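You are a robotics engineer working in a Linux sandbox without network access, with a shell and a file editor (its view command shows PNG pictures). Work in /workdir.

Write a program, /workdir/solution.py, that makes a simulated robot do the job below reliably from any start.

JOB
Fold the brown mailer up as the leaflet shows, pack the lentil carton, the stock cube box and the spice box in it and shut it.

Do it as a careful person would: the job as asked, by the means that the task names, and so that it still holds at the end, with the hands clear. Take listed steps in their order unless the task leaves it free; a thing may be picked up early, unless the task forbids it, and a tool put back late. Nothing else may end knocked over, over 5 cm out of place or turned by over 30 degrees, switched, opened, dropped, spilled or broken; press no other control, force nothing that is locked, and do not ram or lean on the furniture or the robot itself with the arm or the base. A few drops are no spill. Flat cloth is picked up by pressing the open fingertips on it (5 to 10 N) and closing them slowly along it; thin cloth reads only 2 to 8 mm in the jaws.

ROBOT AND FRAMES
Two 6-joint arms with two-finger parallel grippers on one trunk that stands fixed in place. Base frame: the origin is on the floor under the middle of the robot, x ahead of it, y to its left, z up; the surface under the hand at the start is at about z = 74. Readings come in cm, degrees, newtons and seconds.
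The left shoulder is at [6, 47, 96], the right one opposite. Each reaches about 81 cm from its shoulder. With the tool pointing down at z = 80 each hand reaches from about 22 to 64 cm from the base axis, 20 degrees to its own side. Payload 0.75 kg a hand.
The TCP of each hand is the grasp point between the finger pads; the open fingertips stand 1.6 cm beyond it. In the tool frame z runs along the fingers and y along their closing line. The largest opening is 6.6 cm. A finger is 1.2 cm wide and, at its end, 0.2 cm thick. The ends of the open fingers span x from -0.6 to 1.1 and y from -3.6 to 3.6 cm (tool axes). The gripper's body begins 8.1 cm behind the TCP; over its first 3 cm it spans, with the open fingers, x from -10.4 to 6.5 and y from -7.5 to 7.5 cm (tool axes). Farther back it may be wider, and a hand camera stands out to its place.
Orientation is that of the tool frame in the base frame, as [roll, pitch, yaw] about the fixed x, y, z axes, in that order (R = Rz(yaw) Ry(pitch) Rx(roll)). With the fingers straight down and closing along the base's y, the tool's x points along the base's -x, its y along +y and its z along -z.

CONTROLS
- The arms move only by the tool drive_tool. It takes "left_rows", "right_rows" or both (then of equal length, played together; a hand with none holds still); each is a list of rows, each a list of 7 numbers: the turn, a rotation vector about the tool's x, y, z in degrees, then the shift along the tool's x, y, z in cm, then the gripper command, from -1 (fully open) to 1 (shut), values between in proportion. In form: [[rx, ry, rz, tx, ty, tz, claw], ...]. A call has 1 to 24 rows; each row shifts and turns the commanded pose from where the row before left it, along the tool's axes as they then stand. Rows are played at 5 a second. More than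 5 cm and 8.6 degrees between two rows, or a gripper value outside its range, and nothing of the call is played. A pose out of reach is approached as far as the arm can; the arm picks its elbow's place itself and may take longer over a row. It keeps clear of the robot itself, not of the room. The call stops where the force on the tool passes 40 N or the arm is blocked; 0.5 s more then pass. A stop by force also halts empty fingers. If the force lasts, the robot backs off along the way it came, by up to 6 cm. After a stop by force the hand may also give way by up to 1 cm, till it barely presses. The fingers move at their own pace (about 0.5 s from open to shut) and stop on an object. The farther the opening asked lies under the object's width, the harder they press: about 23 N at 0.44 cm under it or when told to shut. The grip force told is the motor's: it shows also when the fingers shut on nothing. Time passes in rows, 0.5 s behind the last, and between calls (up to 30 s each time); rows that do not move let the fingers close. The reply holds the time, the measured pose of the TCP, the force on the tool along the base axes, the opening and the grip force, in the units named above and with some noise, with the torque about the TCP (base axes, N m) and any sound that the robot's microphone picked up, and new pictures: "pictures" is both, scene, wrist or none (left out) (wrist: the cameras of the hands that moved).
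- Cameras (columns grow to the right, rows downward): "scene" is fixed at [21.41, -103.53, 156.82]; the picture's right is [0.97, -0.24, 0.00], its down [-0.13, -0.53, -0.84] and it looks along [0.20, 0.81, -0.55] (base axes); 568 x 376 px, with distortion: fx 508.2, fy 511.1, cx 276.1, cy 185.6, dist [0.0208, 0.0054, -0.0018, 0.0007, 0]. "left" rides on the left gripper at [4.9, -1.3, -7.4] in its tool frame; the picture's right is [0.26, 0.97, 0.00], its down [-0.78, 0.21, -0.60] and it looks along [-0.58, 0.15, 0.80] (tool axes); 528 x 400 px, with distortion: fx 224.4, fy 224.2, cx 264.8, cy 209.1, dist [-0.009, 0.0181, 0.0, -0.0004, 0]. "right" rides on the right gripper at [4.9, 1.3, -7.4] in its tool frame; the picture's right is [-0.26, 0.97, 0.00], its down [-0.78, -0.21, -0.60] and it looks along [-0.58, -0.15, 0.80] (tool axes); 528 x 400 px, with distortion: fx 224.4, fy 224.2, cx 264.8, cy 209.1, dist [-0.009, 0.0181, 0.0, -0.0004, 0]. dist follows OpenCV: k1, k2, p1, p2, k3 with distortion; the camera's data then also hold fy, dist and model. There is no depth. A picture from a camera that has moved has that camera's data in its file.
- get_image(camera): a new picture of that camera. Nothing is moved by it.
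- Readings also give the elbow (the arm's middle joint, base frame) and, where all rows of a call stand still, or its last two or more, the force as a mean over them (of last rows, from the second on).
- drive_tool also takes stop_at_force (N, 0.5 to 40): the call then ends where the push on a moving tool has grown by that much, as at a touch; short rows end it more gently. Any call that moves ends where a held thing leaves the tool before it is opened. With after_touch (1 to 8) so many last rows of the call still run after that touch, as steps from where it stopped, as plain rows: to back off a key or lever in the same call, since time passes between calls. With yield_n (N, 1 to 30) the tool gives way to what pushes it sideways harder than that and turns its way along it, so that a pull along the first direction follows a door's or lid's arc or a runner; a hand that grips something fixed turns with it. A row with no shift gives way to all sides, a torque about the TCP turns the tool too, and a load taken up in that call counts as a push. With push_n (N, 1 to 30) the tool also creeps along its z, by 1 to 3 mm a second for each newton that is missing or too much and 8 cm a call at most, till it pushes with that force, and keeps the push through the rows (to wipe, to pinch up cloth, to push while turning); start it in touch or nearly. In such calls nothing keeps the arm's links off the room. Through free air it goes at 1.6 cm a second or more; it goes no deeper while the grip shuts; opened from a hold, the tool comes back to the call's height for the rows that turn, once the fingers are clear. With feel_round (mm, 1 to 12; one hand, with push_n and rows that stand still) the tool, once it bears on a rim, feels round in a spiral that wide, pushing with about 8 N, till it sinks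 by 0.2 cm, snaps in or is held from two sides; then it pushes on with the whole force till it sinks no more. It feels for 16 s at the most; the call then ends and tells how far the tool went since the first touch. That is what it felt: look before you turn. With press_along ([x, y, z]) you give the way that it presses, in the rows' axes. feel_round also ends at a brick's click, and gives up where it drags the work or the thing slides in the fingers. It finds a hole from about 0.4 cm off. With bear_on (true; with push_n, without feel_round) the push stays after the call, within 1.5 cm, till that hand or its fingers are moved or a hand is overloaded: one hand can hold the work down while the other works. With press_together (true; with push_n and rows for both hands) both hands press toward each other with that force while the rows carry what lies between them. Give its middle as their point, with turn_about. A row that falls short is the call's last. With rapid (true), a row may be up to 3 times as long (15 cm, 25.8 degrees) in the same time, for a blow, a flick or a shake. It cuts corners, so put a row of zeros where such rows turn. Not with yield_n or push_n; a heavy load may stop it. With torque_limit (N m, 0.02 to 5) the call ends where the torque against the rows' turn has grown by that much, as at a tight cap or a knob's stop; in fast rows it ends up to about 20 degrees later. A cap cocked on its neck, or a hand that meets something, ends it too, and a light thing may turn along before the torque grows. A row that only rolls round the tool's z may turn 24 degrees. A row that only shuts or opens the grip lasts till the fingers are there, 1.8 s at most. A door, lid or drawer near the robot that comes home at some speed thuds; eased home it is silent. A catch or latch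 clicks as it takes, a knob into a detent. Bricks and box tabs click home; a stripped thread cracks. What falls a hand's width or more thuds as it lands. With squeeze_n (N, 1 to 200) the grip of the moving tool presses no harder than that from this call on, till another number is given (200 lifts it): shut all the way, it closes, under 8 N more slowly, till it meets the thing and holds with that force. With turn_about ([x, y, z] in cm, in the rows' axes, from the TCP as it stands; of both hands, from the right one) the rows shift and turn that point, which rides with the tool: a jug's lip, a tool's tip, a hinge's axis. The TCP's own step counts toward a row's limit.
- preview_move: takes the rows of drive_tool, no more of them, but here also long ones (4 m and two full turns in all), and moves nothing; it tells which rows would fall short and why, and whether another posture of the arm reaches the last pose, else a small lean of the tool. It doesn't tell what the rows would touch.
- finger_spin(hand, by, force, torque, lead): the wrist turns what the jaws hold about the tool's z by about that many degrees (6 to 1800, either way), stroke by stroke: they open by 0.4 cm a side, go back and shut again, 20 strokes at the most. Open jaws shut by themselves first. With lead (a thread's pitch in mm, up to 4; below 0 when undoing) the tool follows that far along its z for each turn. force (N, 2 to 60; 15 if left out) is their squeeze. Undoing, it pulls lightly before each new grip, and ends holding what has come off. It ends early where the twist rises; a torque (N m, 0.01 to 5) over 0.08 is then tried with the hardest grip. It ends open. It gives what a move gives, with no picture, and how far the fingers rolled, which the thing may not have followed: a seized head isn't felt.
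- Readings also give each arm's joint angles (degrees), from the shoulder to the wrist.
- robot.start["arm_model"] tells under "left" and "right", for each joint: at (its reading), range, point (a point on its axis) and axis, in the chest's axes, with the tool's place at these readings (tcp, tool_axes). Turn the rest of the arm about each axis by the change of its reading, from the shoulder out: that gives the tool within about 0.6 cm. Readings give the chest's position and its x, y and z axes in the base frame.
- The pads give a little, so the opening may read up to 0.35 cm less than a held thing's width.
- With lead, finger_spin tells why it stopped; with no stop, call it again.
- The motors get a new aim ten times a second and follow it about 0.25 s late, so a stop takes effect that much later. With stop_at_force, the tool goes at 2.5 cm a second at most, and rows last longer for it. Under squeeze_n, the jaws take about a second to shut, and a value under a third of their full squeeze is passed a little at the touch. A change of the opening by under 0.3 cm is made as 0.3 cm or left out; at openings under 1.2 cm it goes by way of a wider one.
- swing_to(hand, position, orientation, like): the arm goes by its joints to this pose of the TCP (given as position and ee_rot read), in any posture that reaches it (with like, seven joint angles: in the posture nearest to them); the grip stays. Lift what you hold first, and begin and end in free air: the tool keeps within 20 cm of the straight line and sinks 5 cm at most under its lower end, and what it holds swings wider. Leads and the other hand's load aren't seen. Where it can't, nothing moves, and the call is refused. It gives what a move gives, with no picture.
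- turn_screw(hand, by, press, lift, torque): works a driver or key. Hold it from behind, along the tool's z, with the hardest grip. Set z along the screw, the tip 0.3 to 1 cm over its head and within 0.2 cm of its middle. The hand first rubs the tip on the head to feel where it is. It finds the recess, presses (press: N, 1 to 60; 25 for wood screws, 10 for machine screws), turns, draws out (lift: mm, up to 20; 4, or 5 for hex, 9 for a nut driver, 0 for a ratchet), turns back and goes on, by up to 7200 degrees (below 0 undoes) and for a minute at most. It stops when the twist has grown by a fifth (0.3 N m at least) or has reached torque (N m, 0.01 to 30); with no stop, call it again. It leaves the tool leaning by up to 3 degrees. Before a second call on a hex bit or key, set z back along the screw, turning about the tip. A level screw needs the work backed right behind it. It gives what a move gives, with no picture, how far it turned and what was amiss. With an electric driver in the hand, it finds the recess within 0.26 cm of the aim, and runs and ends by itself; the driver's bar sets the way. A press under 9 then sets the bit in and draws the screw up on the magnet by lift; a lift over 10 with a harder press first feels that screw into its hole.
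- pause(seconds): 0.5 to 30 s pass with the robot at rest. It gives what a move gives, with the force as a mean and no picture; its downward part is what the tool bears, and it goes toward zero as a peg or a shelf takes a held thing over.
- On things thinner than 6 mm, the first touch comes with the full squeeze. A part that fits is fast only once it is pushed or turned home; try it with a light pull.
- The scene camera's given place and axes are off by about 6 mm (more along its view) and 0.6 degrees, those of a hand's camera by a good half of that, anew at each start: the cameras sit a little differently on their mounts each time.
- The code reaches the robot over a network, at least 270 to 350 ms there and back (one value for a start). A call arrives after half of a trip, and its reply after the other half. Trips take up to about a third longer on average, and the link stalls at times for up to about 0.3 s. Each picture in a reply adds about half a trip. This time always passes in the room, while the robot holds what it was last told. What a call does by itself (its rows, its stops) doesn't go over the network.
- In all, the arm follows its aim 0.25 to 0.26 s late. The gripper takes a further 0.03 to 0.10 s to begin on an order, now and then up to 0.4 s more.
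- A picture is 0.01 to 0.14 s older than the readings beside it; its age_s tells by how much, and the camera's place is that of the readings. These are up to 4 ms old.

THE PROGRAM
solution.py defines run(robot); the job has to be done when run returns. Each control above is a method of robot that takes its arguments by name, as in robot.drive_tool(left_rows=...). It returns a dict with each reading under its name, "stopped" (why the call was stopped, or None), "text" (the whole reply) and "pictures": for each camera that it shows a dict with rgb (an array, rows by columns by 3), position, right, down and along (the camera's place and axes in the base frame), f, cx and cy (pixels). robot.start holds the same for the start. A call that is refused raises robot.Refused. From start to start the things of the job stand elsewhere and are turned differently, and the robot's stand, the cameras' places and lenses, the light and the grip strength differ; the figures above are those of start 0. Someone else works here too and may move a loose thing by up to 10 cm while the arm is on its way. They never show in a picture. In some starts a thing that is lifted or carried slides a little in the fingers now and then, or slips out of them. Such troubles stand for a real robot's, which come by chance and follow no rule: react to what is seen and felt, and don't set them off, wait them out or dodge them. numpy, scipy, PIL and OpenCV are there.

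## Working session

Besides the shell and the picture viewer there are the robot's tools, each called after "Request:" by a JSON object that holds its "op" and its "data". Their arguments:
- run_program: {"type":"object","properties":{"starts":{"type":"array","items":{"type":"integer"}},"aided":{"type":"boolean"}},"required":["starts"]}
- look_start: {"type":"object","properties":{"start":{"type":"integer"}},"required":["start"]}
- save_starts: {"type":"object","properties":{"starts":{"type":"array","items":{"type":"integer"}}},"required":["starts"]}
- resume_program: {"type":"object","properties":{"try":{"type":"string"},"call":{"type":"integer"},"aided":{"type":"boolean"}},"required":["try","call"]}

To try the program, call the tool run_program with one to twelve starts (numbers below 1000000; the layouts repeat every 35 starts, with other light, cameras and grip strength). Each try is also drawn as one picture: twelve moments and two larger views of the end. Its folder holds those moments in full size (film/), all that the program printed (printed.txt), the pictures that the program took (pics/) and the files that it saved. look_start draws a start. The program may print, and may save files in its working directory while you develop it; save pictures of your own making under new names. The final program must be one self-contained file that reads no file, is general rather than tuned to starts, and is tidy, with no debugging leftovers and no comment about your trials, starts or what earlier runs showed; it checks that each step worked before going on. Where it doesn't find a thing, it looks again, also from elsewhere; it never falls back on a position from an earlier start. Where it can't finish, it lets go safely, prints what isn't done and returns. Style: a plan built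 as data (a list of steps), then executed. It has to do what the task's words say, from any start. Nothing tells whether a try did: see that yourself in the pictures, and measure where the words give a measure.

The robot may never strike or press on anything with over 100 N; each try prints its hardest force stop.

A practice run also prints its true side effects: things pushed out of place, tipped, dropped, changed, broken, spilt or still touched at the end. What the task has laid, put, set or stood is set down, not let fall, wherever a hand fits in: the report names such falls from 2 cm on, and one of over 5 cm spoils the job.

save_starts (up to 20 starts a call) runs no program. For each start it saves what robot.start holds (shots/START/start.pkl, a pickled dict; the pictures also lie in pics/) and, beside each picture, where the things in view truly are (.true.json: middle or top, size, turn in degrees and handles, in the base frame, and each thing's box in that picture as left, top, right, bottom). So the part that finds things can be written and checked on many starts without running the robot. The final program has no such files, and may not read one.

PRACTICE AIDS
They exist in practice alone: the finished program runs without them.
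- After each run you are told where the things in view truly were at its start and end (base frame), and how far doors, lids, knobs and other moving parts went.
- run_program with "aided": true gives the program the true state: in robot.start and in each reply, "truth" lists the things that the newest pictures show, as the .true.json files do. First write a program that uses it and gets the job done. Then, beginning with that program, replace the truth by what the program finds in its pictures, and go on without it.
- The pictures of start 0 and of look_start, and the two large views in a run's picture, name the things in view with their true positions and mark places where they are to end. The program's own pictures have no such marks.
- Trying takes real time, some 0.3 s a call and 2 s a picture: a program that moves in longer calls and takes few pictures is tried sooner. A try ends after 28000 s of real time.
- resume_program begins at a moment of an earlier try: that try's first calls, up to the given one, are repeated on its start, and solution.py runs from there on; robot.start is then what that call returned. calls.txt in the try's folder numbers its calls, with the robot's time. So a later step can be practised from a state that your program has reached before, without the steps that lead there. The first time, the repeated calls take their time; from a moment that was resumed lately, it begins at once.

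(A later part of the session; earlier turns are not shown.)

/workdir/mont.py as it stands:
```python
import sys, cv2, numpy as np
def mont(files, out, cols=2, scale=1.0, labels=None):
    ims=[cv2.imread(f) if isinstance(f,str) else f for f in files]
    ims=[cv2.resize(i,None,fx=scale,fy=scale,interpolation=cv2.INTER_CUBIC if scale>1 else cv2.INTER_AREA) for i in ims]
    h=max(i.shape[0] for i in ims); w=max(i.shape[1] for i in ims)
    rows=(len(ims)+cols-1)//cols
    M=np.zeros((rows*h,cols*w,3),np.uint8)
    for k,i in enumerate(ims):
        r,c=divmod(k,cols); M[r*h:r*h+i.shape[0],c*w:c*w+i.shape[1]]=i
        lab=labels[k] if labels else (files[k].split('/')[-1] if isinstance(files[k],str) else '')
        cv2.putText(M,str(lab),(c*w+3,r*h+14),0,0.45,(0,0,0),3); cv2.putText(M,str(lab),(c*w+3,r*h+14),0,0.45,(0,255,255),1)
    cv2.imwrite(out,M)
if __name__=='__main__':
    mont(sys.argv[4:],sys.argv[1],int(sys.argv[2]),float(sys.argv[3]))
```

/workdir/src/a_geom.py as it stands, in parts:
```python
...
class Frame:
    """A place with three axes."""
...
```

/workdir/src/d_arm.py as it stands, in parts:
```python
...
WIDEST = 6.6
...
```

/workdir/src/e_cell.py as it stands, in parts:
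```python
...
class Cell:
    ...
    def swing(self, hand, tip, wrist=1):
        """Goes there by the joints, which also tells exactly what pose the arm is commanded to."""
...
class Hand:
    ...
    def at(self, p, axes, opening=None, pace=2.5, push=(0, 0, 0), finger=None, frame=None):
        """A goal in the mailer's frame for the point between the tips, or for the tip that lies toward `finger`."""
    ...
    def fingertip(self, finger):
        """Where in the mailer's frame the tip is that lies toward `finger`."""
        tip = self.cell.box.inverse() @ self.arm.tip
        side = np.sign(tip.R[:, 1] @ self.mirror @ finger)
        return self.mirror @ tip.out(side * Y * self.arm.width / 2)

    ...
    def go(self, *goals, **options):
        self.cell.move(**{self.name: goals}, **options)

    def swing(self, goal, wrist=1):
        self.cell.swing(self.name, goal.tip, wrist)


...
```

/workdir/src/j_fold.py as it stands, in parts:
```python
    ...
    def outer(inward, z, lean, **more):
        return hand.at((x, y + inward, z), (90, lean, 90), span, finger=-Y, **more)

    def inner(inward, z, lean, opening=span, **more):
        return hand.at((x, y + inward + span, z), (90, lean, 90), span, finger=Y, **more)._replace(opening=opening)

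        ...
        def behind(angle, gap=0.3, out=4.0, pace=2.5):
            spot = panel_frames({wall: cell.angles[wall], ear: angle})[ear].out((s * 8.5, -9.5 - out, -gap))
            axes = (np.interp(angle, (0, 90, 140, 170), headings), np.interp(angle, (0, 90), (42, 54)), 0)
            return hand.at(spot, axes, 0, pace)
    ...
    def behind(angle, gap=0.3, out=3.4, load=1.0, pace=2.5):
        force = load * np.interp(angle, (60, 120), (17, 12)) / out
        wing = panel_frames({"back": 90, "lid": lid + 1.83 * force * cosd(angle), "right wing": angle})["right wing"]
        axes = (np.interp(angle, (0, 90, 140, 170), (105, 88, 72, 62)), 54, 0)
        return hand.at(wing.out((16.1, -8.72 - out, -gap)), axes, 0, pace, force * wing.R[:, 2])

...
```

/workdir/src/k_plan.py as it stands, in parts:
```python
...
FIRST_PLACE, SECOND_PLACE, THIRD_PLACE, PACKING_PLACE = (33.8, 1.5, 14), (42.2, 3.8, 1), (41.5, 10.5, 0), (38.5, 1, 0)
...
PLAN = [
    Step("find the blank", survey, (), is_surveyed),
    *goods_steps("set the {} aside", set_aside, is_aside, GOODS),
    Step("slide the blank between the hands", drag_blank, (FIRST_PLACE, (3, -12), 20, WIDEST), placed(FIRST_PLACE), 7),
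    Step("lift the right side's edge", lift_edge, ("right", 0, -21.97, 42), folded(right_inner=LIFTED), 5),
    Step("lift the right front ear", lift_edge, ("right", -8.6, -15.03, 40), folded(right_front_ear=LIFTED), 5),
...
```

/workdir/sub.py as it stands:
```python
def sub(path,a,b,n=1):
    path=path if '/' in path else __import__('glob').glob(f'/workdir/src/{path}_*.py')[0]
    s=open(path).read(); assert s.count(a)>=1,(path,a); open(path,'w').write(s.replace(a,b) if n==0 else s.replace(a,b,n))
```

```bash
cd /workdir && for s in 0 3 4 8; do grep -h "shut_lid\|tuck_flap" runs/068_start$s/moves.txt; echo; done; cat view.py; cat src/g_track.py
```

```text
#685 tuck_flap:1642 r [ 6.1 -0.9 19.2] e[ 0.  -0.1 -0.2] r0 w5.59 F[2. 1. 3.]
#686 tuck_flap:1643 r [ 5.4 -0.8 16.1] e[ 0.4 -0.1  0.4] r1 w5.11 F[-8. -5.  8.]
#687 tuck_flap:1644 r [-3.9 -0.7  8. ] e[-0.   0.  -0.1] r0 w3.89 F[1. 2. 5.]
#689 shut_lid:1664 r [-5.  -0.9  8.6] e[ 0.2 -0.1 -0. ] r1 w5.99 F[-1. -0. -2.]
#690 shut_lid:1667 r [-5.7 -0.9  5.9] e[-0.1 -0.2 -0.4] r1 w5.99 F[-2. -4.  6.]
#692 shut_lid:1669 r [ -2.9 -16.2  17.2] e[ 0.1 -0.2  0.2] r0 w5.99 F[ 6.  2. -3.]

#642 tuck_flap:1642 r [ 6.  -0.7 19.3] e[ 0.1  0.1 -0.1] r0 w5.68 F[ 1. -0.  3.]
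#643 tuck_flap:1643 r [ 5.  -0.8 15.9] e[ 0.1 -0.   0.2] r1 w5.04 F[-7. -5.  7.]
#644 tuck_flap:1644 r [-4.  -0.7  8.1] e[-0.1  0.   0.1] r0 w3.84 F[1. 3. 5.]
#646 shut_lid:1664 r [-5.1 -0.8  8.6] e[ 0.1 -0.   0. ] r0 w5.96 F[-1.  1. -4.]
#647 shut_lid:1667 r [-5.6 -0.8  6. ] e[ 0.  -0.1 -0.3] r1 w5.96 F[-2. -3.  5.]
#649 shut_lid:1669 r [ -3.  -16.   17.1] e[0.  0.  0.1] r0 w5.96 F[ 5.  3. -3.]

#592 tuck_flap:1642 r [ 6.3 -0.7 19.2] e[-0.1  0.  -0.2] r0 w5.59 F[-4. -3.  1.]
#593 tuck_flap:1643 r [ 5.5 -0.8 15.8] e[ 0.3 -0.1  0.1] r1 w5.06 F[-8. -5.  5.]
#594 tuck_flap:1644 r [-3.9 -0.6  8.2] e[-0.1  0.2  0.2] r1 w3.87 F[2. 3. 5.]
#596 shut_lid:1664 r [-4.6 -0.8  9. ] e[ 0.5 -0.1  0.4] r1 w6.05 F[-1.  0. -2.]
#597 shut_lid:1667 r [-5.6 -0.8  6.1] e[ 0.  -0.1 -0.3] r1 w6.01 F[-3. -4.  5.]
#599 shut_lid:1669 r [ -3.  -16.   16.9] e[ 0.   0.  -0.1] r0 w6.01 F[ 6.  3. -4.]

#669 tuck_flap:1642 r [ 6.  -0.6 19.3] e[ 0.   0.1 -0.1] r0 w5.59 F[ 1. -1.  3.]
#670 tuck_flap:1643 r [ 5.2 -0.6 16. ] e[0.2 0.1 0.3] r1 w5.08 F[-8. -4.  8.]
#671 tuck_flap:1644 r [-3.9 -0.7  8. ] e[-0.1  0.1  0. ] r0 w3.83 F[-0.  2.  5.]
#673 shut_lid:1664 r [-5.1 -0.8  8.6] e[ 0.1 -0.1 -0. ] r0 w5.97 F[-0. -0. -4.]
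#674 shut_lid:1667 r [-5.6 -0.8  6.1] e[-0.  -0.  -0.3] r1 w5.97 F[-3. -3.  5.]
#676 shut_lid:1669 r [ -3.1 -16.   17. ] e[-0.1 -0.  -0. ] r0 w5.94 F[ 5.  2. -3.]

# view.py run [tagprefix[:cam]...] : montage of logged pictures; -o draws the estimated model
import sys,pickle,glob,numpy as np,cv2
from mont import mont
from dry import *
args=[a for a in sys.argv[1:] if a[0]!='-']
d=sorted(glob.glob("runs/*"))[-1] if args[0]=="last" else glob.glob("runs/%03d_start%s"%(int(args[0].split(".")[0]),args[0].split(".")[1] if "." in args[0] else "*"))[0]
L=pickle.load(open(d+'/log.pkl','rb')); sel=args[1:]; ims=[];labs=[]
def match(s,l):
    if s[0]=='#': a,_,b=s[1:].partition('-'); return int(a)<=l['n']<=int(b or a)
    t,_,c=s.partition(':'); return (l['tag']==t or not t.isdigit() and l['tag'].startswith(t)) and l['cam'].startswith(c)
L=[l for l in L if not sel or any(match(s,l) for s in sel)]
W=420 if len(L)>4 else 640
if len(L)>12: W=320
for l in L:
    rgb=cv2.imdecode(l['data']['rgb'],1); pic=Picture({**l['data'],'rgb':rgb},Frame(*l['frame'])); im=np.ascontiguousarray(rgb[...,::-1]); o=np.zeros(2); S=W/528
    box=Frame(*l['result'][:2]) if 'result' in l else Frame(*l['box']) if l['box'] else on_table(35,0,0)
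    if l['cam']=='scene' and '-f' not in sys.argv:
        r=int(pic.focal[0]*26/np.linalg.norm(pic.frame.p-box.p)); c=pic.project(box.out((2,0,7))).astype(int); o=np.maximum(c-(r,int(r*0.757)),0); im=im[o[1]:o[1]+int(2*r*0.757),o[0]:o[0]+2*r]; S=W/(2*r)
    im=cv2.resize(im,None,fx=S,fy=S,interpolation=cv2.INTER_CUBIC); im=(255*(im/255.)**0.75).astype(np.uint8)
    if '-o' in sys.argv:
        for rim in np.split(pic.project(mailer_rims(box,l['result'][2] if 'result' in l else l['angles'])),RIM_ENDS): cv2.polylines(im,[((rim-o+0.5)*S).astype(np.int32)],True,(255,0,0),1)
    can=np.zeros((int(W*0.757),W,3),np.uint8); h,w=min(im.shape[0],can.shape[0]),min(im.shape[1],W); can[:h,:w]=im[:h,:w]
    ims.append(can); labs.append(f"{l['tag']}:{l['cam'][0]} #{l['n']}")
mont(ims,'v/a.png',1290//W,1.0,labs); print(d,len(ims))


# ---------------------------------------------------------------- following the mailer as it is folded

RIMS = {name: np.concatenate([np.linspace([*a, CARD / 2], [*b, CARD / 2], 1 + int(np.hypot(*np.subtract(b, a)) / 3),
                                          endpoint=False) for a, b in zip(panel[3], np.roll(panel[3], -1, axis=0))])
        for name, panel in PANELS.items()}
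RIM_ENDS = np.cumsum([len(rim) for rim in RIMS.values()])[:-1]


def mailer_rims(box, angles):
    frames = panel_frames(angles)
    return box.out(np.concatenate([frames[name].out(rim) for name, rim in RIMS.items()]))


def mailer_mask(picture, rims, shrink=1):
    """The pixels that the mailer covers, in the picture shrunk by that factor."""
    mask = np.zeros(picture.grey[::shrink, ::shrink].shape, np.uint8)
    for rim in np.split(np.round(16 / shrink * picture.project(rims)).astype(np.int32), RIM_ENDS):
        cv2.fillPoly(mask, [rim], 1, shift=4)
    return mask


def rough_fit(pictures, box, angles, doubts):
    """Climbs to the place and angles that cover most brown; very doubtful angles are tried over their whole range."""
    names = list(doubts)
    spread = np.r_[2.0, 2.0, 6.0, [doubts[name] for name in names]]
    start = np.r_[0.0, 0.0, 0.0, [angles.get(name, 0.0) for name in names]]

    browns = [picture.brown[::2, ::2] * (2 * np.linalg.norm(picture.frame.p - box.p) / picture.focal[0]) ** 2
              for picture in pictures]

    def score(x):
        rims = mailer_rims(box.shifted(*x[:3]), {**angles, **dict(zip(names, x[3:]))})
        fit = sum(brown[mailer_mask(picture, rims, 2) > 0].sum() for picture, brown in zip(pictures, browns))
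        return fit - 1.5 * np.minimum(((x - start) / spread) ** 2, 3).sum()

    best, x = score(start), start
    for scale in (2, 1, 1, 0.5, 0.25):
        for _ in range(5):
            before = best
            for index, step in enumerate(scale * np.r_[1.5, 1.5, 4, np.full(len(names), 6)]):
                values = [x[index] - step, x[index] + step]
                if spread[index] >= 25 and scale >= 1:
                    values = np.arange(-10, 111, 8)
                elif index >= 3 and scale > 1:
                    values = []
                for value in values:
                    trial = np.r_[x[:index], value, x[index + 1:]]
                    result = score(trial)
                    if result > best:
                        best, x = result, trial
            if best < before + 2:
                break
    return box.shifted(*x[:3]), {**angles, **dict(zip(names, x[3:]))}


def fine_fit(pictures, box, angles, expected, doubts):
    """Fits the place and the angles to the edges against the background; also tells what share of them fits."""
    names = list(doubts)
    count = 3 + len(names)
    wobble = [[0.12] * 3 + [0.35] * 3 if picture.hand else [0.05] * 3 + [0.04] * 3 for picture in pictures]
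    spread = np.concatenate([[1.0, 1.0, 3.0], [doubts[name] for name in names], *wobble])
    prior = np.zeros(len(spread))
    prior[3:count] = [expected.get(name, 0.0) for name in names]
    x = np.zeros(len(spread))
    x[3:count] = [angles.get(name, 0.0) for name in names]
    cameras = [picture.frame for picture in pictures]

    def unpack(x):
        return box.shifted(*x[:3]), {**angles, **dict(zip(names, x[3:count]))}, [
            camera.nudged(six) for camera, six in zip(cameras, x[count:].reshape(-1, 6))]

    def gaps(x):
        place, folds, frames = unpack(x)
        panels, result = panel_frames(folds), []
        for picture, frame, (owners, flat, seen, normal, _) in zip(pictures, frames, edges):
            points = flat.copy()
            for name in set(owners):
                points[owners == name] = panels[name].out(flat[owners == name])
            result.append(((picture.project(place.out(points), frame) - seen) * normal).sum(axis=1))
        return np.concatenate(result)

    for reach in (4.0, 2.5, 2.0):
        place, folds, frames = unpack(x)
        edges, scale = [], []
        for picture, frame in zip(pictures, frames):
            size = 3 if picture.hand else 1
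            edges.append(measure_skyline(picture, place, folds, reach * size, frame))
            scale += [0.3 * reach * size] * len(edges[-1][0])
        scale = np.array(scale)
        for _ in range(2):
            weight = 1 / (scale * (1 + (gaps(x) / scale) ** 2))
            x, information = least_squares(lambda x: np.r_[gaps(x) * weight, (x - prior) / spread], x, 1)
    place, folds, _ = unpack(x)
    return place, folds, (abs(gaps(x)) < scale).sum() / max(80, sum(edge[4] for edge in edges))


READY = [((-7, -21, 15), (75, 10, 0)), ((-3, -25, 11), (95, 30, 0)), ((-8, -13, 21), (30, 0, 0))]


def make_ready(hand, number=0):
    """Takes a hand that is in free air to where its camera sees the mailer."""
    centre = on_table(np.clip(hand.cell.box.p[0], 32, 42), np.clip(hand.cell.box.p[1], -4, 8), 0)
    goal = hand.at(*READY[number], WIDEST, frame=centre)
    hand.swing(goal)
    if hand.arm.opening < WIDEST:
        hand.go(goal)


def look(cell, expected=None, hands=HANDS):
    """Finds the mailer's place and folds anew; the folds in `expected` have just been worked on."""
    angles = {**cell.angles, **(expected or {})}
    doubts = {name: 30 if name in (expected or {}) else 4 for name in angles if name not in cell.locked}
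    for number in range(len(READY)):
        for hand in hands:
            make_ready(cell.hands[hand], number)
        pictures = [cell.picture(camera) for camera in ("scene", *hands)]
        for x, y in ((0, 0), (7, 0), (-7, 0), (0, 7), (0, -7)):
            box, folds = rough_fit(pictures, cell.box.shifted(x, y, 0), angles, doubts)
            box, folds, share = fine_fit(pictures, box, folds, angles, doubts)
            if share > 0.5:
                cell.box, cell.angles = box, folds
                return pictures
    raise Failed("the mailer cannot be made out")
```

```bash
cd /workdir && python3 view.py 68.9 28 29 && ls runs/068_start9/ runs/068_start8/film
```

```text
runs/068_start9 12
runs/068_start8/film:
00_0s.png
01_75s.png
02_124s.png
03_265s.png
04_375s.png
05_541s.png
06_706s.png
07_928s.png
08_967s.png
09_1170s.png
10_1293s.png
11_1379s.png

runs/068_start9/:
calls.txt
dev.txt
film
film.png
log.pkl
moves.txt
pics
printed.txt
solution.py
state_0.pkl
state_1.pkl
state_10.pkl
state_11.pkl
state_12.pkl
state_13.pkl
state_14.pkl
state_15.pkl
state_16.pkl
state_17.pkl
state_18.pkl
state_19.pkl
state_2.pkl
state_20.pkl
state_21.pkl
state_22.pkl
state_23.pkl
state_24.pkl
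state_25.pkl
state_26.pkl
state_27.pkl
state_28.pkl
state_29.pkl
state_3.pkl
state_4.pkl
state_5.pkl
state_6.pkl
state_7.pkl
state_8.pkl
state_9.pkl
```

View /workdir/v/a.png

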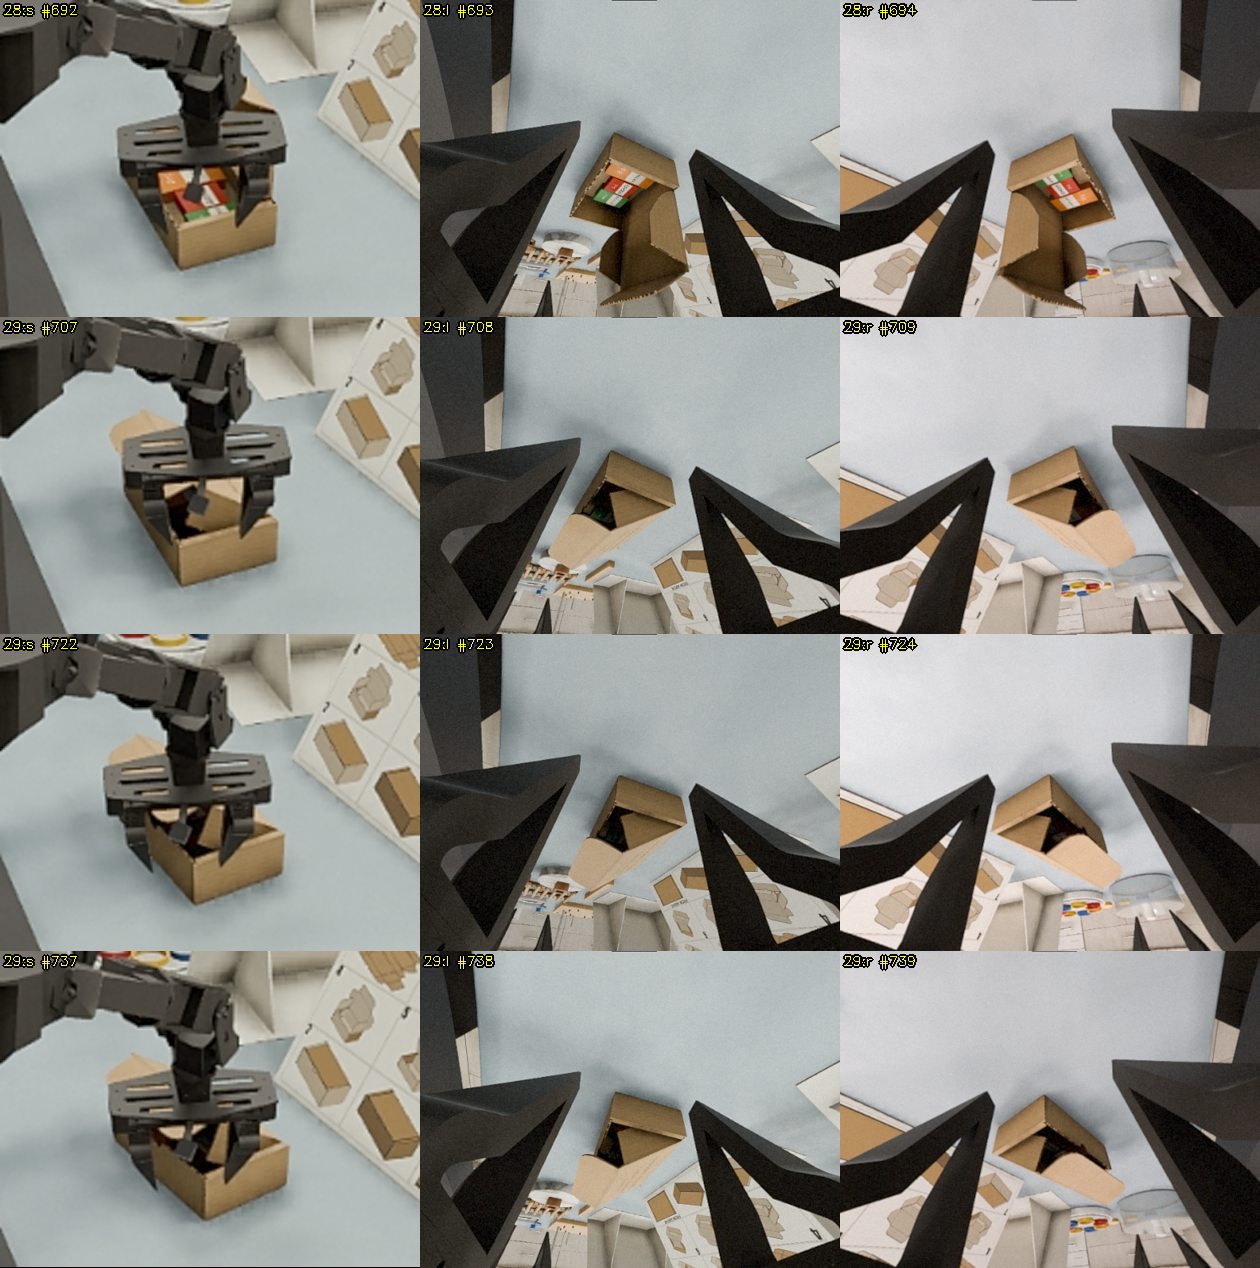

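```bash
cd /workdir && python3 view.py 68.8 '#110-135' -f; sed -n '1,/^4 /p' runs/068_start8/dev.txt | cut -c1-170; grep drag_blank runs/068_start8/moves.txt | head -8; cat src/i_goods.py
```

```text
runs/068_start8 8
0 find the blank #0
  try
  look [35.9 -5. ] 8.3 q[0.92] gauge [-0.7  0.5] 0.3 [1 1 2 0 1 1 2 1 2 1 2 2 3] err [0. 0.] 0.0
1 set the lentil carton aside #28
  try
  lenti s [51.5 29.2] -19 s0.48 err [ 0.1 -0.1] -0
  lenti l [51.2 29.4] -20 s0.48 err [-0.3 -0.1] -1
  lenti l [51.4 29.5] -19 s0.62 err [-0.1  0.1] 0
  lenti l [53.  24.3] -18 s0.37 err [-0.1  0. ] 1
  FAILED: the lentil carton is no longer where it was
   [fail] [ 0. -0.] -0.0 t0 | l [19.8 32.2  3. ] e[-0.1  0.1 -0. ] w6.59 F[-6.  1.  2.] r [ -9.9 -18.9  15. ] e[-0.1 -0.1  0. ] w6.59 F[ 3.  2. -2.]
  lenti s [53.1 24.2] -23 s0.48 err [-0.1  0. ] -3
  lenti l [52.9 24.1] -19 s0.34 err [-0.1 -0.2] 1
  lenti l [53.2 24.4] -17 s0.39 err [0.1 0.2] 3
  try
  lenti s [53.1 24.2] -23 s0.48 err [-0.1  0. ] -3
  lenti l [52.8 24.1] -19 s0.45 err [-0.3 -0.2] 0
  lenti l [52.9 24.2] -19 s0.67 err [-0.2 -0. ] 1
  lenti l [53.  24.2] -19 s0.72 err [-0.1  0. ] 1
  lenti s [50.5 36.3] 7 s0.52 err [-0.2 -0.1] -0
2 set the stock cube box aside #83
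  try
  stock s [49.8 16.2] 13 s0.56 err [0.3 0.2] -6
  stock l [49.6 16.1] 19 s0.69 err [0.  0.1] 0
  stock l [49.5 16.1] 19 s0.70 err [-0.   0.1] -0
  stock s [55.2 28.5] 4 s0.60 err [0.1 0.1] -3
3 set the spice box aside #101
  try
  spice s [ 54.8 -24.1] 13 s0.56 err [0.3 0. ] 0
  spice r [ 54.8 -24.2] 14 s0.72 err [ 0.2 -0. ] 0
  spice r [ 54.8 -24.2] 15 s0.71 err [ 0.3 -0. ] 1
  spice s [ 58.5 -22.4] -1 s0.57 err [0.3 0.1] -0
4 slide the blank between the hands #118
#119 drag_blank:1366 l [ 3.1 12.1  1. ] e[0.1 0.1 0. ] r0 w6.59 F[ 1. -2.  3.] r [  3.  -12.1   1. ] e[-0.  -0.1 -0. ] r0 w6.59 F[ 1. -0.  3.]
#120 drag_blank:1367 l [ 2.9 12.2  0.5] e[-0.1  0.2  0. ] r0 w6.59 F[-3.  6.  7.] r [  2.9 -12.2   0.5] e[-0.1 -0.2  0.1] r0 w6.59 F[-7. -5.  7.]
#121 drag_blank:1368 l [ 0.7 19.1  0.5] e[-0.   0.1  0.1] r1 w6.59 F[ 4. -5.  2.] r [ 3.5 -5.6  0.5] e[ 0.4 -0.7  0. ] r1 w6.59 F[-4. -8. 11.]
#122 drag_blank:1370 l [ 3.1 12.1 10.9] e[ 0.1  0.1 -0.1] r0 w6.59 F[-0.  0. -5.] r [  2.9 -11.9  10.9] e[-0.1  0.1 -0.1] r0 w6.59 F[ 1.  0. -4.]
#152 drag_blank:1366 l [ 3.1 11.8  1. ] e[ 0.1 -0.2  0. ] r0 w6.59 F[-2.  4.  2.] r [  2.9 -12.1   1. ] e[-0.1 -0.1  0. ] r0 w6.59 F[ 8.  4. -4.]
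#153 drag_blank:1367 l [ 3.1 11.9  0.5] e[ 0.1 -0.1  0. ] r0 w6.59 F[-2.  5.  4.] r [  2.9 -12.1   0.5] e[-0.1 -0.1  0.1] r0 w6.56 F[-8. -5.  8.]
#154 drag_blank:1368 l [ 3.1 11.9  0.4] e[ 0.1 -0.1 -0. ] r1 w6.59 F[-0.  2.  6.] r [  3.  -12.1   0.5] e[ 0.  -0.1  0.1] r0 w6.56 F[-4. -2. 13.]
#155 drag_blank:1370 l [ 3. 12. 11.] e[ 0. -0.  0.] r0 w6.59 F[-0.  0. -5.] r [  3.1 -12.1  10.8] e[ 0.1 -0.1 -0.2] r0 w6.59 F[ 1.  0. -4.]


# ---------------------------------------------------------------- finding the goods

class Good(NamedTuple):
    """A small box: its size and colour, the hand that takes it, where it waits and its y in the mailer."""
    name: str
    length: float
    width: float
    hues: tuple
    saturation: float
    hand: str
    aside: tuple
    slot: float


THICK = 1.8
LENTILS = Good("lentil carton", 9.0, 5.0, (14, 26), 0.22, "left", (50.5, 36.5, 8), 3.4)
STOCK = Good("stock cube box", 6.5, 4.5, (80, 150), 0.13, "left", (56, 28, 8), -3.65)
SPICE = Good("spice box", 5.5, 4.5, (-15, 13), 0.22, "right", (58.5, -22.5, 0), -0.6)
GOODS = (LENTILS, STOCK, SPICE)


def good_evidence(cell, picture, good):
    """1 where the picture has this good's colour, a little under 0 where it shows something else.

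    In glare orange pales to the hue of card, and in shade card takes on the hue of orange.  So clear of the
    mailer the paler hue counts as well, and against it orange has to be vivid.
    """
    low, high = good.hues
    red, green = picture.rgb[..., 0], picture.rgb[..., 1]
    tinted = (picture.hue > low) & (picture.saturation > good.saturation) & (picture.free > 0)
    mailer = cv2.dilate(mailer_mask(picture, mailer_rims(cell.box, cell.angles)), np.ones((15, 15), np.uint8)) > 0
    match = picture.hue < high + 8 * ((red > 225) & ~mailer)
    if good is LENTILS:
        match[mailer] = (red - green > 50 + 3 * np.maximum(0, picture.hue - 24))[mailer]
    evidence = np.where(tinted & match, 1, -0.25 * picture.free)
    return cv2.GaussianBlur(evidence.astype(np.float32), (0, 0), 1)


def fit_good(cell, picture, good, guess):
    """The good's place close to this one, and the share of its outline that has its colour."""
    evidence = good_evidence(cell, picture, good)
    corners = [(x * good.length / 2, y * good.width / 2, z) for x in (-1, 1) for y in (-1, 1) for z in (0, THICK)]

    def outline(x):
        return cv2.convexHull(np.round(16 * picture.project(guess.shifted(*x).out(corners))).astype(np.int32))

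    def score(x):
        mask = cv2.fillConvexPoly(np.zeros(evidence.shape, np.uint8), outline(x), 1, shift=4)
        return cv2.mean(evidence, mask)[0] * cv2.countNonZero(mask) / area

    area = max(1, cv2.contourArea(outline((0, 0, 0))) / 256)
    starts = [climb(score, (0, 0, yaw), (1, 1, 10), (1,)) for yaw in (0, -45, 45, 90)]
    x, share = climb(score, max(starts, key=lambda start: start[1])[0], (1, 1, 8), (0.5, 0.25, 0.12, 0.06))
    place = guess.shifted(*x)
    return place.shifted(0, 0, -180 * np.round(place.yaw / 180)), share


def search_good(cell, picture, good):
    """The best match for the good anywhere on the free part of the table."""
    grid, pixels, shown = top_view(picture, TABLE + THICK / 2, 0.5)
    evidence = picture.sample(good_evidence(cell, picture, good), pixels) * shown
    match = cv2.blur(evidence, (9, 9)) - 0.7 * cv2.blur(evidence, (29, 29))
    x, y = grid[..., 0], grid[..., 1]
    match[(x < 20) | (x > 68) | (y > 45) | (y < np.where(x < 48, -27, -40))] = -1
    return fit_good(cell, picture, good, on_table(*grid[np.unravel_index(match.argmax(), match.shape)][:2], 0))


SEARCH_POSES = [((38, -26, 22), (0, 0, 0)), ((28, -33, 22), (0, -15, 0)), ((28, -16, 22), (30, -5, 0))]


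def find_good(cell, good):
    """Looks for the good with the scene camera, and then with its hand's camera from several places."""
    hand = cell.hands[good.hand]
    for pose in (None, *SEARCH_POSES):
        if pose:
            hand.swing(hand.at(*pose, frame=on_table(0, 0, 0)))
        place, share = search_good(cell, cell.picture(hand.name if pose else "scene"), good)
        if share > (0.35 if pose else 0.5):
            cell.goods[good] = place
            return place
    raise Failed(f"the {good.name} is not to be seen")


# ---------------------------------------------------------------- moving the goods

GRIP = 14
PACKING = (0, 15, 180)
OVER_WALLS = 9.0


def hover(hand, axes, place, back, x=0.0, opening=None):
    """The goal for taking a good that lies there, drawn back along the fingers."""
    return hand.at(vec(x, 0, 0.65) - back * posture(*axes)[:, 2], axes, opening, frame=place)


def take_good(cell, good, axes, low=0.0):
    """Comes down on the good, watching that it stays where it is, and grips it across its width."""
    hand, place = cell.hands[good.hand], cell.goods[good]
    if good not in cell.inside:
        hand.swing(hover(hand, axes, place, 12))
    for back in (7, 2.5):
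        hand.go(hover(hand, axes, place, back, opening=WIDEST), settle=0.2)
        seen, share = fit_good(cell, cell.picture(hand.name), good, place)
        if share < 0.3 or np.linalg.norm(seen.p - place.p) > (3 if back > 3 else 1.5):
            raise Failed(f"the {good.name} is no longer where it was")
        place = cell.goods[good] = seen
    opening = min(WIDEST, good.width + 1.3)
    hand.go(hover(hand, axes, place, 2, opening=opening), settle=0.15)
    hand.go(hover(hand, axes, place.nudged([0, 0, low, 0, 0, 0]), 0)._replace(pace=0.7), settle=0.15)
    hand.go(hand.here(opening=0), squeeze_n=GRIP)
    if abs(hand.arm.width - good.width + 0.1) > 0.45:
        raise Failed(f"the {good.name} is not between the fingers")
    hand.holds = good


def put_good(cell, good, axes, place, low=0.0, opening=1.2):
    """Lowers the good till it rests there, lets go and lifts the fingers clear of it."""
    hand = cell.hands[good.hand]

    def over(height, **more):
        return hand.at((0, 0, 0.65 + low + height), axes, frame=place, **more)
    hand.go(over(2.3, pace=1.5), settle=0.12, carrying=True)
    hand.go(over(0.5, pace=0.6), over(-0.1, pace=0.3), carrying=True)
    hand.go(hand.here(opening=min(WIDEST, good.width + opening)), squeeze_n=200)
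    cell.goods[good], hand.holds = place, None
    hand.go(over(2.5, pace=1), over(OVER_WALLS))


def set_aside(cell, good):
    """Moves the good out of the room that the folding takes."""
    hand, aside = cell.hands[good.hand], on_table(*good.aside)
    place = find_good(cell, good)
    if near(place, aside, 2.0, 15):
        return

    def margin(choice):
        skew, lean = choice
        poses = [hover(hand, (heading, lean, 0), spot, back) for heading, spot in ((skew, place), (0, aside))
                 for back in (0, 7)]
        return min(20 - 0.1 * abs(lean - 14) - 0.7 * abs(skew), *(hand.arm.margin(pose.tip) for pose in poses))
    skew, lean = max(((skew, lean) for skew in (0, 15, -15) for lean in (0, 8, 15, 22, 30, 38, 44)), key=margin)
    if margin((skew, lean)) < 1:
        raise Failed(f"the {good.name} is out of reach")
    take_good(cell, good, (skew, lean, 0))
    hand.go(hand.here(2.8 * Z, pace=1), hand.at((0, 0, 3.4), (0, lean, 0), frame=aside), carrying=True)
    put_good(cell, good, (0, lean, 0), aside)


def is_aside(cell, good):
    make_ready(cell.hands[good.hand])
    return near(find_good(cell, good), on_table(*good.aside), 2.5, 20)


# ---------------------------------------------------------------- packing

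GAP = (2.3, -3.5)
OUTSIDE = ((-5, -24, 15), PACKING)


def slot(cell, y):
    return cell.box @ Frame((0.4, y, CARD))


def corners_in_box(cell, good):
    corners = [(x * good.length / 2, y * good.width / 2, 0) for x in (-1, 1) for y in (-1, 1)]
    return cell.box.into(cell.goods[good].out(corners))


def gap_sides(cell):
    return corners_in_box(cell, LENTILS)[:, 1].min(), corners_in_box(cell, STOCK)[:, 1].max()


def way_in(hand):
    """The way in over the mailer's side, clear of the lid."""
    return [hand.at((-1, y, OVER_WALLS + 0.6), PACKING) for y in (-24, -10)]


def enter(hand):
    if not hand.is_over_box:
        hand.swing(hand.at(*OUTSIDE))
        hand.go(*way_in(hand))


def leave(hand):
    if hand.is_over_box:
        hand.go(*reversed(way_in(hand)), hand.at(*OUTSIDE))


def look_inside(cell, goods):
    """Finds these goods in the mailer from above, and tells whether they are all there."""
    hand = cell.hands["right"]
    leave(hand.other)
    enter(hand)
    for spot in ((-1.5, 0, 11), (-3, -1.5, 12.5)):
        hand.go(hand.at(spot, PACKING, WIDEST))
        picture = cell.picture(hand.name)
        box, _, share = fine_fit([picture], rough_fit([picture], cell.box, cell.angles, {})[0], cell.angles, {}, {})
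        if share > 0.3:
            cell.box = box
        fits = {good: max((fit_good(cell, picture, good, slot(cell, y)) for y in (-5, 0, 5)), key=lambda fit: fit[1])
                for good in goods}
        cell.inside = [good for good, (_, share) in fits.items() if share > 0.3]
        cell.goods.update({good: fits[good][0] for good in cell.inside})
        if len(cell.inside) == len(goods):
            break
    leave(hand)
    return len(cell.inside) == len(goods)


def pack(cell, good):
    """Lays the good on the mailer's floor; the last one goes into the gap between the others."""
    hand, place, low, opening = cell.hands[good.hand], slot(cell, good.slot), 0.0, 0.9
    if good is SPICE:
        place, low, opening = slot(cell, np.mean(gap_sides(cell))), 0.4, 0.45
    if good in cell.inside:
        enter(hand)
        take_good(cell, good, PACKING, low)
        route = [hand.at((-0.6, 0, OVER_WALLS), PACKING, pace=1, frame=cell.goods[good])]
    else:
        lying = find_good(cell, good)
        if min(hand.arm.margin(hover(hand, PACKING, lying, back).tip) for back in (0, 12)) < 1:
            set_aside(cell, good)
        take_good(cell, good, PACKING, low)
        route = [hand.here(2.8 * Z, pace=1), *way_in(hand)]
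    hand.go(*route, hand.at((-0.6, 0, OVER_WALLS), PACKING, frame=place), carrying=True)
    put_good(cell, good, PACKING, place, low + 0.3 * (good is SPICE), opening)


def is_packed(cell, good):
    """Whether the good lies on the floor near its place, clear of where the flap comes down."""
    if not look_inside(cell, GOODS[:GOODS.index(good) + 1]):
        return False
    corners = corners_in_box(cell, good)
    return (abs(corners[:, :2] - (0.4, 0)) < (5.6, 9.2)).all() and abs(corners[:, 1].mean() - good.slot) < 2.2


def make_gap(cell):
    """Pushes the two goods in the mailer toward its sides with the shut fingers."""
    hand, middle = cell.hands["right"], np.mean(gap_sides(cell))
    enter(hand)
    hand.other.go(*press_rim(hand.other, 12, 55))
    hand.go(hand.at((0.7, middle, OVER_WALLS), PACKING, 0), hand.at((0.7, middle, 3), PACKING), settle=0.15)
    hand.go(hand.at((0.7, middle, 0.8), PACKING, pace=0.7))
    for good, side, edge in zip(GOODS, (1, -1), GAP):
        def beside(y, **more):
            return hand.at((corners_in_box(cell, good)[:, 0].mean() + 0.35, y, 0.8), (6.5 * side, *PACKING[1:]), **more)
        hand.go(beside(middle, pace=0.7), beside(edge - 0.77 * side, pace=0.25), settle=0.1)
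    hand.go(hand.at((0.7, SPICE.slot, 0.8), PACKING, pace=0.7), hand.at((0.7, SPICE.slot, OVER_WALLS), PACKING))
    hand.other.go(*leave_rim(hand.other))


def has_gap(cell):
    return look_inside(cell, (LENTILS, STOCK)) and np.subtract(*gap_sides(cell)) > SPICE.width + 0.6


def in_way_of_wings(cell):
    """The goods that lie where a wing comes down, each with the y of its outer edge."""
    edges = {good: abs(corners_in_box(cell, good)[:, 1]).max() for good in (LENTILS, STOCK)}
    return {good: edge for good, edge in edges.items() if edge > 7.55}


def close_up(cell):
    """Pushes those goods in from the side wall, with the hand astride it."""
    for good, edge in in_way_of_wings(cell).items():
        hand = cell.hands["left" if good is LENTILS else "right"]
        x, gap = corners_in_box(cell, good)[:, 0].mean() + 0.35, edge / 2 + 4.6

        def astride(y, z, pace=2.5):
            return hand.at((x, -y, z), (6.5, *PACKING[1:]), 5, pace, finger=Y)
        hand.other.go(*press_rim(hand.other, 12))
        hand.swing(hand.at(*OUTSIDE))
        hand.go(astride(7.9, OVER_WALLS), astride(7.9, 4.5), astride(gap, 2.9), settle=0.12)
        hand.go(astride(gap, 0.9, 0.4), astride(7.8, 0.9, 0.15), settle=0.1)
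        hand.go(astride(8.1, 2.9, 0.5), astride(8.1, OVER_WALLS))
        hand.other.go(*leave_rim(hand.other))
        leave(hand)


def has_room_for_wings(cell):
    return look_inside(cell, GOODS) and not in_way_of_wings(cell)
```

View /workdir/v/a.png

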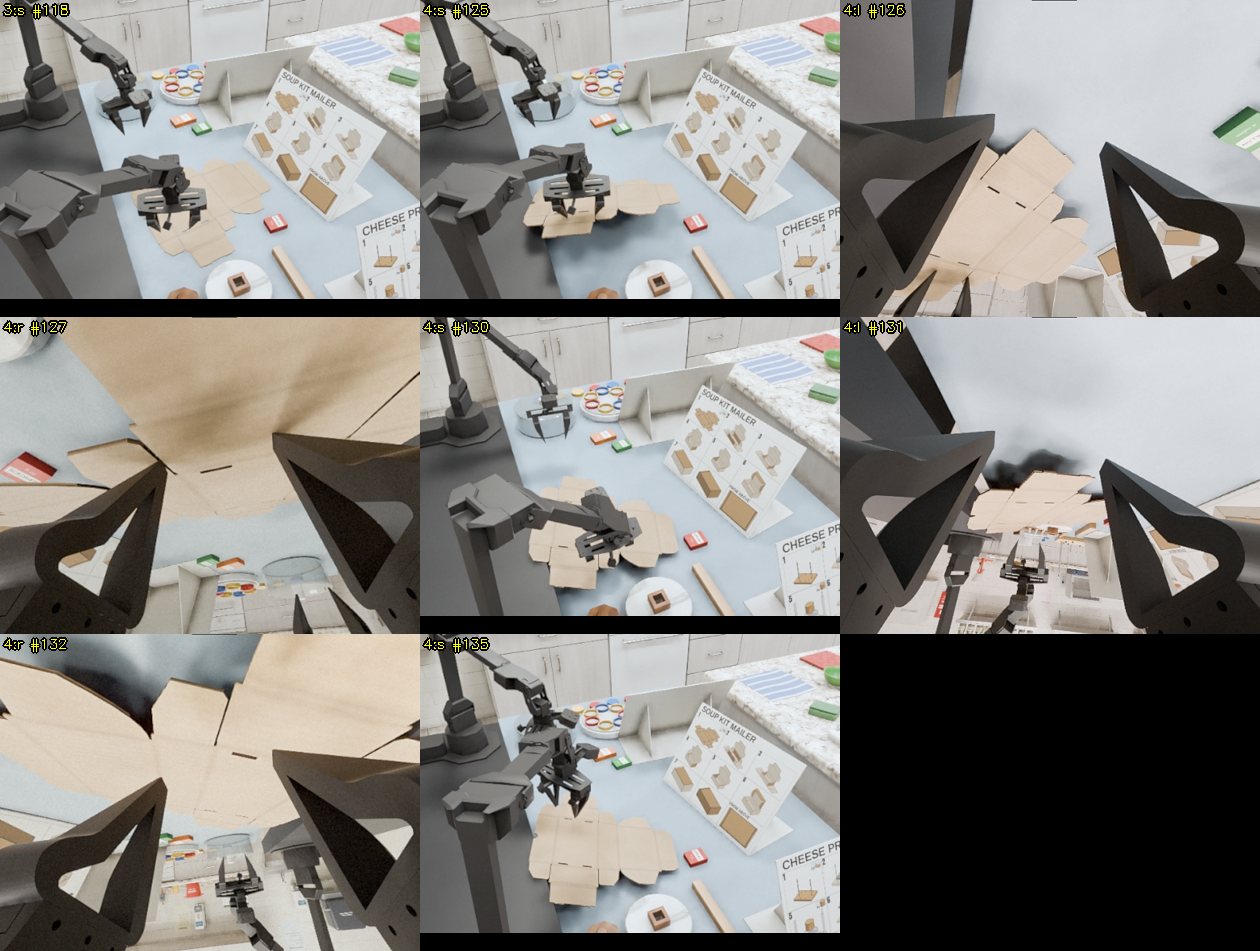

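```bash
cd /workdir && sed -n 1,70p src/b_model.py; grep -h "^4 \|^10 " -A5 runs/06[5-8]_start*/dev.txt | grep -v "^  try\|^--\|^[5-9] \|^11 " | grep -v "Ri=\|F=8" | cut -c1-60 | head -70
```

```text
# ---------------------------------------------------------------- the mailer

CARD = 0.3
RIM = 6.1


def both_halves(half):
    return half + [(x, -y) for x, y in reversed(half)]


def make_panels():
    """name: (parent, a point of the crease, its axis, outline), all as the blank lies flat."""
    panels = {
        "floor": (None, None, None, both_halves([(-5.9, 9.82), (5.9, 9.82)])),
        "front": ("floor", (-5.9, 0), (0, 1, 0), both_halves([(-10.65, 0.3), (-11.05, 0.87), (-11.68, 1.05),
                                                             (-11.68, 9.5), (-5.9, 9.5)])),
        "back": ("floor", (5.9, 0), (0, -1, 0), both_halves([(5.9, 9.5), (11.7, 9.5)])),
        "lid": ("back", (11.7, 0), (0, -1, 0), both_halves([(11.7, 8.72), (23.18, 8.72)])),
        "flap": ("lid", (23.18, 0), (0, -1, 0), both_halves([(23.18, 8.25), (26.1, 8.25), (27.06, 8.05),
                                                            (27.72, 7.63), (28.17, 6.97), (28.4, 5.94)])),
    }
    ear = [(6.35, 9.5), (6.35, 14.7), (6.72, 15.03), (9.93, 15.03), (11.3, 12.55), (11.5, 9.5)]
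    wing = [(12.1, 8.72), (12.3, 9.64), (12.77, 10.5), (13.76, 11.59), (15.4, 12.78), (16.97, 13.63),
            (20.83, 13.6), (22.55, 8.72)]
    for hand, s in SIDE.items():
        for name, parent, crease, outline in (
                ("front ear", "front", 9.5, [(-x, y) for x, y in ear]),
                ("back ear", "back", 9.5, ear),
                ("outer", "floor", 9.82, [(-6.02, 9.82), (-6.02, 15.63), (6.02, 15.63), (6.02, 9.82)]),
                ("top", hand + " outer", 15.63, [(-5.68, 15.63), (-5.68, 16.32), (5.68, 16.32), (5.68, 15.63)]),
                ("inner", hand + " top", 16.32, [(-5.66, 16.32), (-5.33, 21.97), (5.33, 21.97), (5.66, 16.32)]),
                ("wing", "lid", 8.72, wing)):
            panels[f"{hand} {name}"] = (parent, (0, s * crease), (s, 0, 0), [(x, s * y) for x, y in outline])
    return panels


PANELS = make_panels()
TABS = [(x, s * 22.1) for x in (-3.1, 3.1) for s in (1, -1)]


def panel_frames(angles):
    """For each panel, the frame that takes its points from the flat blank to where they are now."""
    frames = {}
    for name, (parent, point, axis, _) in PANELS.items():
        if parent is None:
            frames[name] = Frame()
        else:
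            R = turn(angles.get(name, 0.0) * np.array(axis))
            pivot = vec(*point, CARD / 2)
            frames[name] = frames[parent] @ Frame(pivot - R @ pivot, R)
    return frames


def outline_raster(outline, scale=20):
    raster = np.zeros((50 * scale, 50 * scale), np.uint8)
    cv2.fillPoly(raster, [np.round((np.array(outline) + (15, 25)) * scale * 16).astype(np.int32)], 1, shift=4)
    return raster > 0


RASTERS = {name: outline_raster(panel[3]) for name, panel in PANELS.items()}


def in_panel(name, points):
    """Which points of the flat blank lie in this panel."""
    index = np.clip(np.round((points[..., :2] + (15, 25)) * 20), 0, 999).astype(int)
    return RASTERS[name][index[..., 1], index[..., 0]]


def panel_edges(name, step=0.45):
4 slide the blank between the hands #111
  look [32.6 -0.1] 4.0 q[0.92] err [-0.  0.] 0.2
  look [32.9  0.5] 7.2 q[0.92] err [-0.  0.] 0.1
10 slide the blank outward #257
  look [41.3  3.4] 4.1 q[0.76] err [-0.  0.] 0.3
  look [42.3  3.8] 1.1 q[0.74] err [-0.1  0. ] 0.2
4 slide the blank between the hands #89
  look [33.5  0.8] 15.4 q[0.88] err [-0.  0.] 0.1
10 slide the blank outward #180
  look [41.   3.4] 6.3 q[0.82] err [ 0.1 -0. ] -0.2
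  look [42.   3.8] 2.2 q[0.84] err [-0.  0.] -0.3
4 slide the blank between the hands #93
  look [32.5 -0.5] 5.7 q[0.88] err [-0.1 -0.1] -0.0
  look [33.1  0.5] 8.9 q[0.9] err [-0.1 -0.1] 0.1
10 slide the blank outward #207
  look [41.9  3.4] 2.6 q[0.76] err [-0.1 -0. ] 0.3
4 slide the blank between the hands #97
  look [33.   1.1] 15.7 q[0.89] err [0. 0.] -0.1
10 slide the blank outward #188
  look [41.4  4. ] 5.8 q[0.83] err [ 0.1 -0.1] -0.1
  look [42.3  4.1] 2.5 q[0.84] err [-0.  0.] 0.2
4 slide the blank between the hands #109
  look [33.1 -0.3] 5.5 q[0.85] err [0. 0.] 0.2
  look [33.5  0.5] 9.5 q[0.87] err [-0.   0.1] 0.2
10 slide the blank outward #239
  look [41.5  3.2] 4.2 q[0.85] err [-0.  0.] 0.1
  look [42.1  3.7] 1.0 q[0.85] err [-0. -0.] 0.2
4 slide the blank between the hands #95
  look [31.4 -0.6] 15.9 q[0.9] err [0.  0.1] 0.1
  look [33.7  1. ] 13.2 q[0.93] err [-0. -0.] 0.3
10 slide the blank outward #197
  look [41.2  3.6] 4.5 q[0.81] err [-0.1  0. ] 0.1
  look [42.2  3.8] 1.3 q[0.81] err [-0.1  0. ] -0.0
4 slide the blank between the hands #98
  look [34.  1.] 11.9 q[0.93] err [-0.  0.] 0.0
10 slide the blank outward #223
  look [41.7  3.6] 3.6 q[0.77] err [-0. -0.] 0.3
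4 slide the blank between the hands #91
  look [33.4  0.8] 16.1 q[0.9] err [0. 0.] 0.0
10 slide the blank outward #185
  FAILED: a pose was out of reach
   [fail] [ 0. -0.] -0.1 t0 | l [-2.5 12.1  0.5] e[0. 0. 0.]
  look [35.2  1. ] 31.8 q[0.8] err [ 0.1 -0.1] 0.2
4 slide the blank between the hands #75
  look [34.3  0.2] 13.4 q[0.91] err [ 0. -0.] 0.2
  look [34.   1.3] 14.5 q[0.92] err [-0.1  0.1] 0.3
10 slide the blank outward #179
  look [41.4  3.5] 4.6 q[0.84] err [-0. -0.] 0.2
  look [42.1  3.6] 1.9 q[0.87] err [-0.1  0.1] 0.0
4 slide the blank between the hands #93
  look [33.3  1.2] 15.1 q[0.9] err [-0. -0.] 0.0
10 slide the blank outward #195
  look [41.1  3.7] 6.9 q[0.84] err [-0.  0.] -0.0
  look [42.1  3.5] 2.1 q[0.86] err [-0. -0.] 0.3
4 slide the blank between the hands #100
  look [34.1  1.2] 11.8 q[0.85] err [-0.  0.] 0.2
10 slide the blank outward #195
  look [41.7  3.4] 5.8 q[0.85] err [0. 0.] -0.1
  look [42.2  3.6] 1.6 q[0.87] err [-0. -0.] 0.3
4 slide the blank between the hands #72
  look [34.1  1.8] 11.7 q[0.92] err [0.1 0. ] -0.1
10 slide the blank outward #203
  look [42.1  3.4] 3.8 q[0.79] err [ 0.1 -0.1] 0.0
4 slide the blank between the hands #87
  look [33.4  2.5] 9.2 q[0.93] err [ 0. -0.] 0.2
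  look [33.8  1.7] 13.4 q[0.92] err [ 0.  -0.1] -0.3
10 slide the blank outward #215
  look [41.8  3.6] 3.2 q[0.83] err [ 0.  -0.2] -0.0
4 slide the blank between the hands #122
  look [34.2  0.8] 13.7 q[0.93] err [-0.1 -0. ] -0.1
```

```bash
cd /workdir && mkdir -p old/ctx6 && cp src/* old/ctx6/ && cat > /tmp/e.py <<'EOF'
from sub import sub
sub('j','''    hand.go(outer(-0.9, table + 0.05, tilt + 1.5, push=-Z))
    for inward in (0.2, 0.45, 0.7, 0.95):
        hand.go(outer(inward, table + 0.05, tilt + 1.5, pace=0.25, push=-Z))
        if hand.fingertip(-Y)[1] > y - 0.12:
            break
    hand.go(inner(inward, z, tilt, pace=0.2, push=-Z), inner(inward, z, tilt, push=-24 * Z),
            inner(0.2, z, tilt, push=press))
''','''    hand.go(outer(-0.9, table + 0.05, tilt + 1.5, push=-Z))
    for ease in (0.05, 0.13, 0.21, 0.29, 0.37):
        hand.go(outer(0.2, table + ease, tilt + 1.5, pace=0.25, push=-Z))
        if hand.fingertip(-Y)[1] > y - 0.1:
            break
    hand.go(inner(0.2, z, tilt, pace=0.2, push=-Z), inner(0.2, z, tilt, push=-24 * Z), inner(0.2, z, tilt, push=press))
''')
sub('j','''        ear, first = f"right {wall} ear", cell.angles.get(f"{name} {wall} ear", 0)
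''','''        ear = f"right {wall} ear"
''')
sub('j','''        if first < 55:
            start = behind(first - 5, 1.6, 7) if first < 40 else behind(first, 3)
            hand.go(hand.at((0, -21, 12), (90, 45, 0), 0), start._replace(tip=Frame(6 * Z) @ start.tip), start,
                    behind(first - 5, 1.3), *[behind(angle, pace=1) for angle in np.linspace(first - 5, top, 9)])
''','''        if cell.angles.get(f"{name} {wall} ear", 0) < 55:
            start = behind(first, 1.6, 7)
            hand.go(hand.at((0, -21, 12), (90, 45, 0), 0), start._replace(tip=Frame(6 * Z) @ start.tip), start,
                    behind(first, 1.3), *[behind(angle, pace=1) for angle in np.linspace(first, top, 9)])
''')
sub('j','''    hand, top = cell.hands[name], 166
''','''    hand, first, top = cell.hands[name], -20, 166
''')
sub('k','''(FIRST_PLACE, (3, -12), 20, WIDEST)''','''(FIRST_PLACE, (2.5, -12.3), 20, 3)''')
EOF
python3 /tmp/e.py; cat build.sh; cat > exp.py <<'EOF'
TRACE={'tuck_flap','shut_lid','split'}
PLAN[29]=PLAN[29]._replace(tries=1)
_show=show
def show(cell,tag,cams=()): _show(cell,tag,('scene','left'))
def HOOK(cell):
    h=cell.hands['left']; h.swing(h.at((-9,-24,9),(75,45,0)))
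EOF
./build.sh runs/068_start9/state_29.pkl
```

```text
#!/bin/bash
# build.sh [final | [state.pkl]] ; exp.py holds dev settings
cd /workdir
if [ "$1" = final ]; then cat src/[a-z]_*.py > solution.py; else
cat src/[a-z]_*.py src/dev.py exp.py > solution.py
if [ -n "$1" ]; then python3 -c "
import base64,zlib
print();print('STATE=',base64.b64encode(zlib.compress(open('$1','rb').read())))" >> solution.py; fi; fi
python3 -c "import ast;ast.parse(open('solution.py').read())"
```

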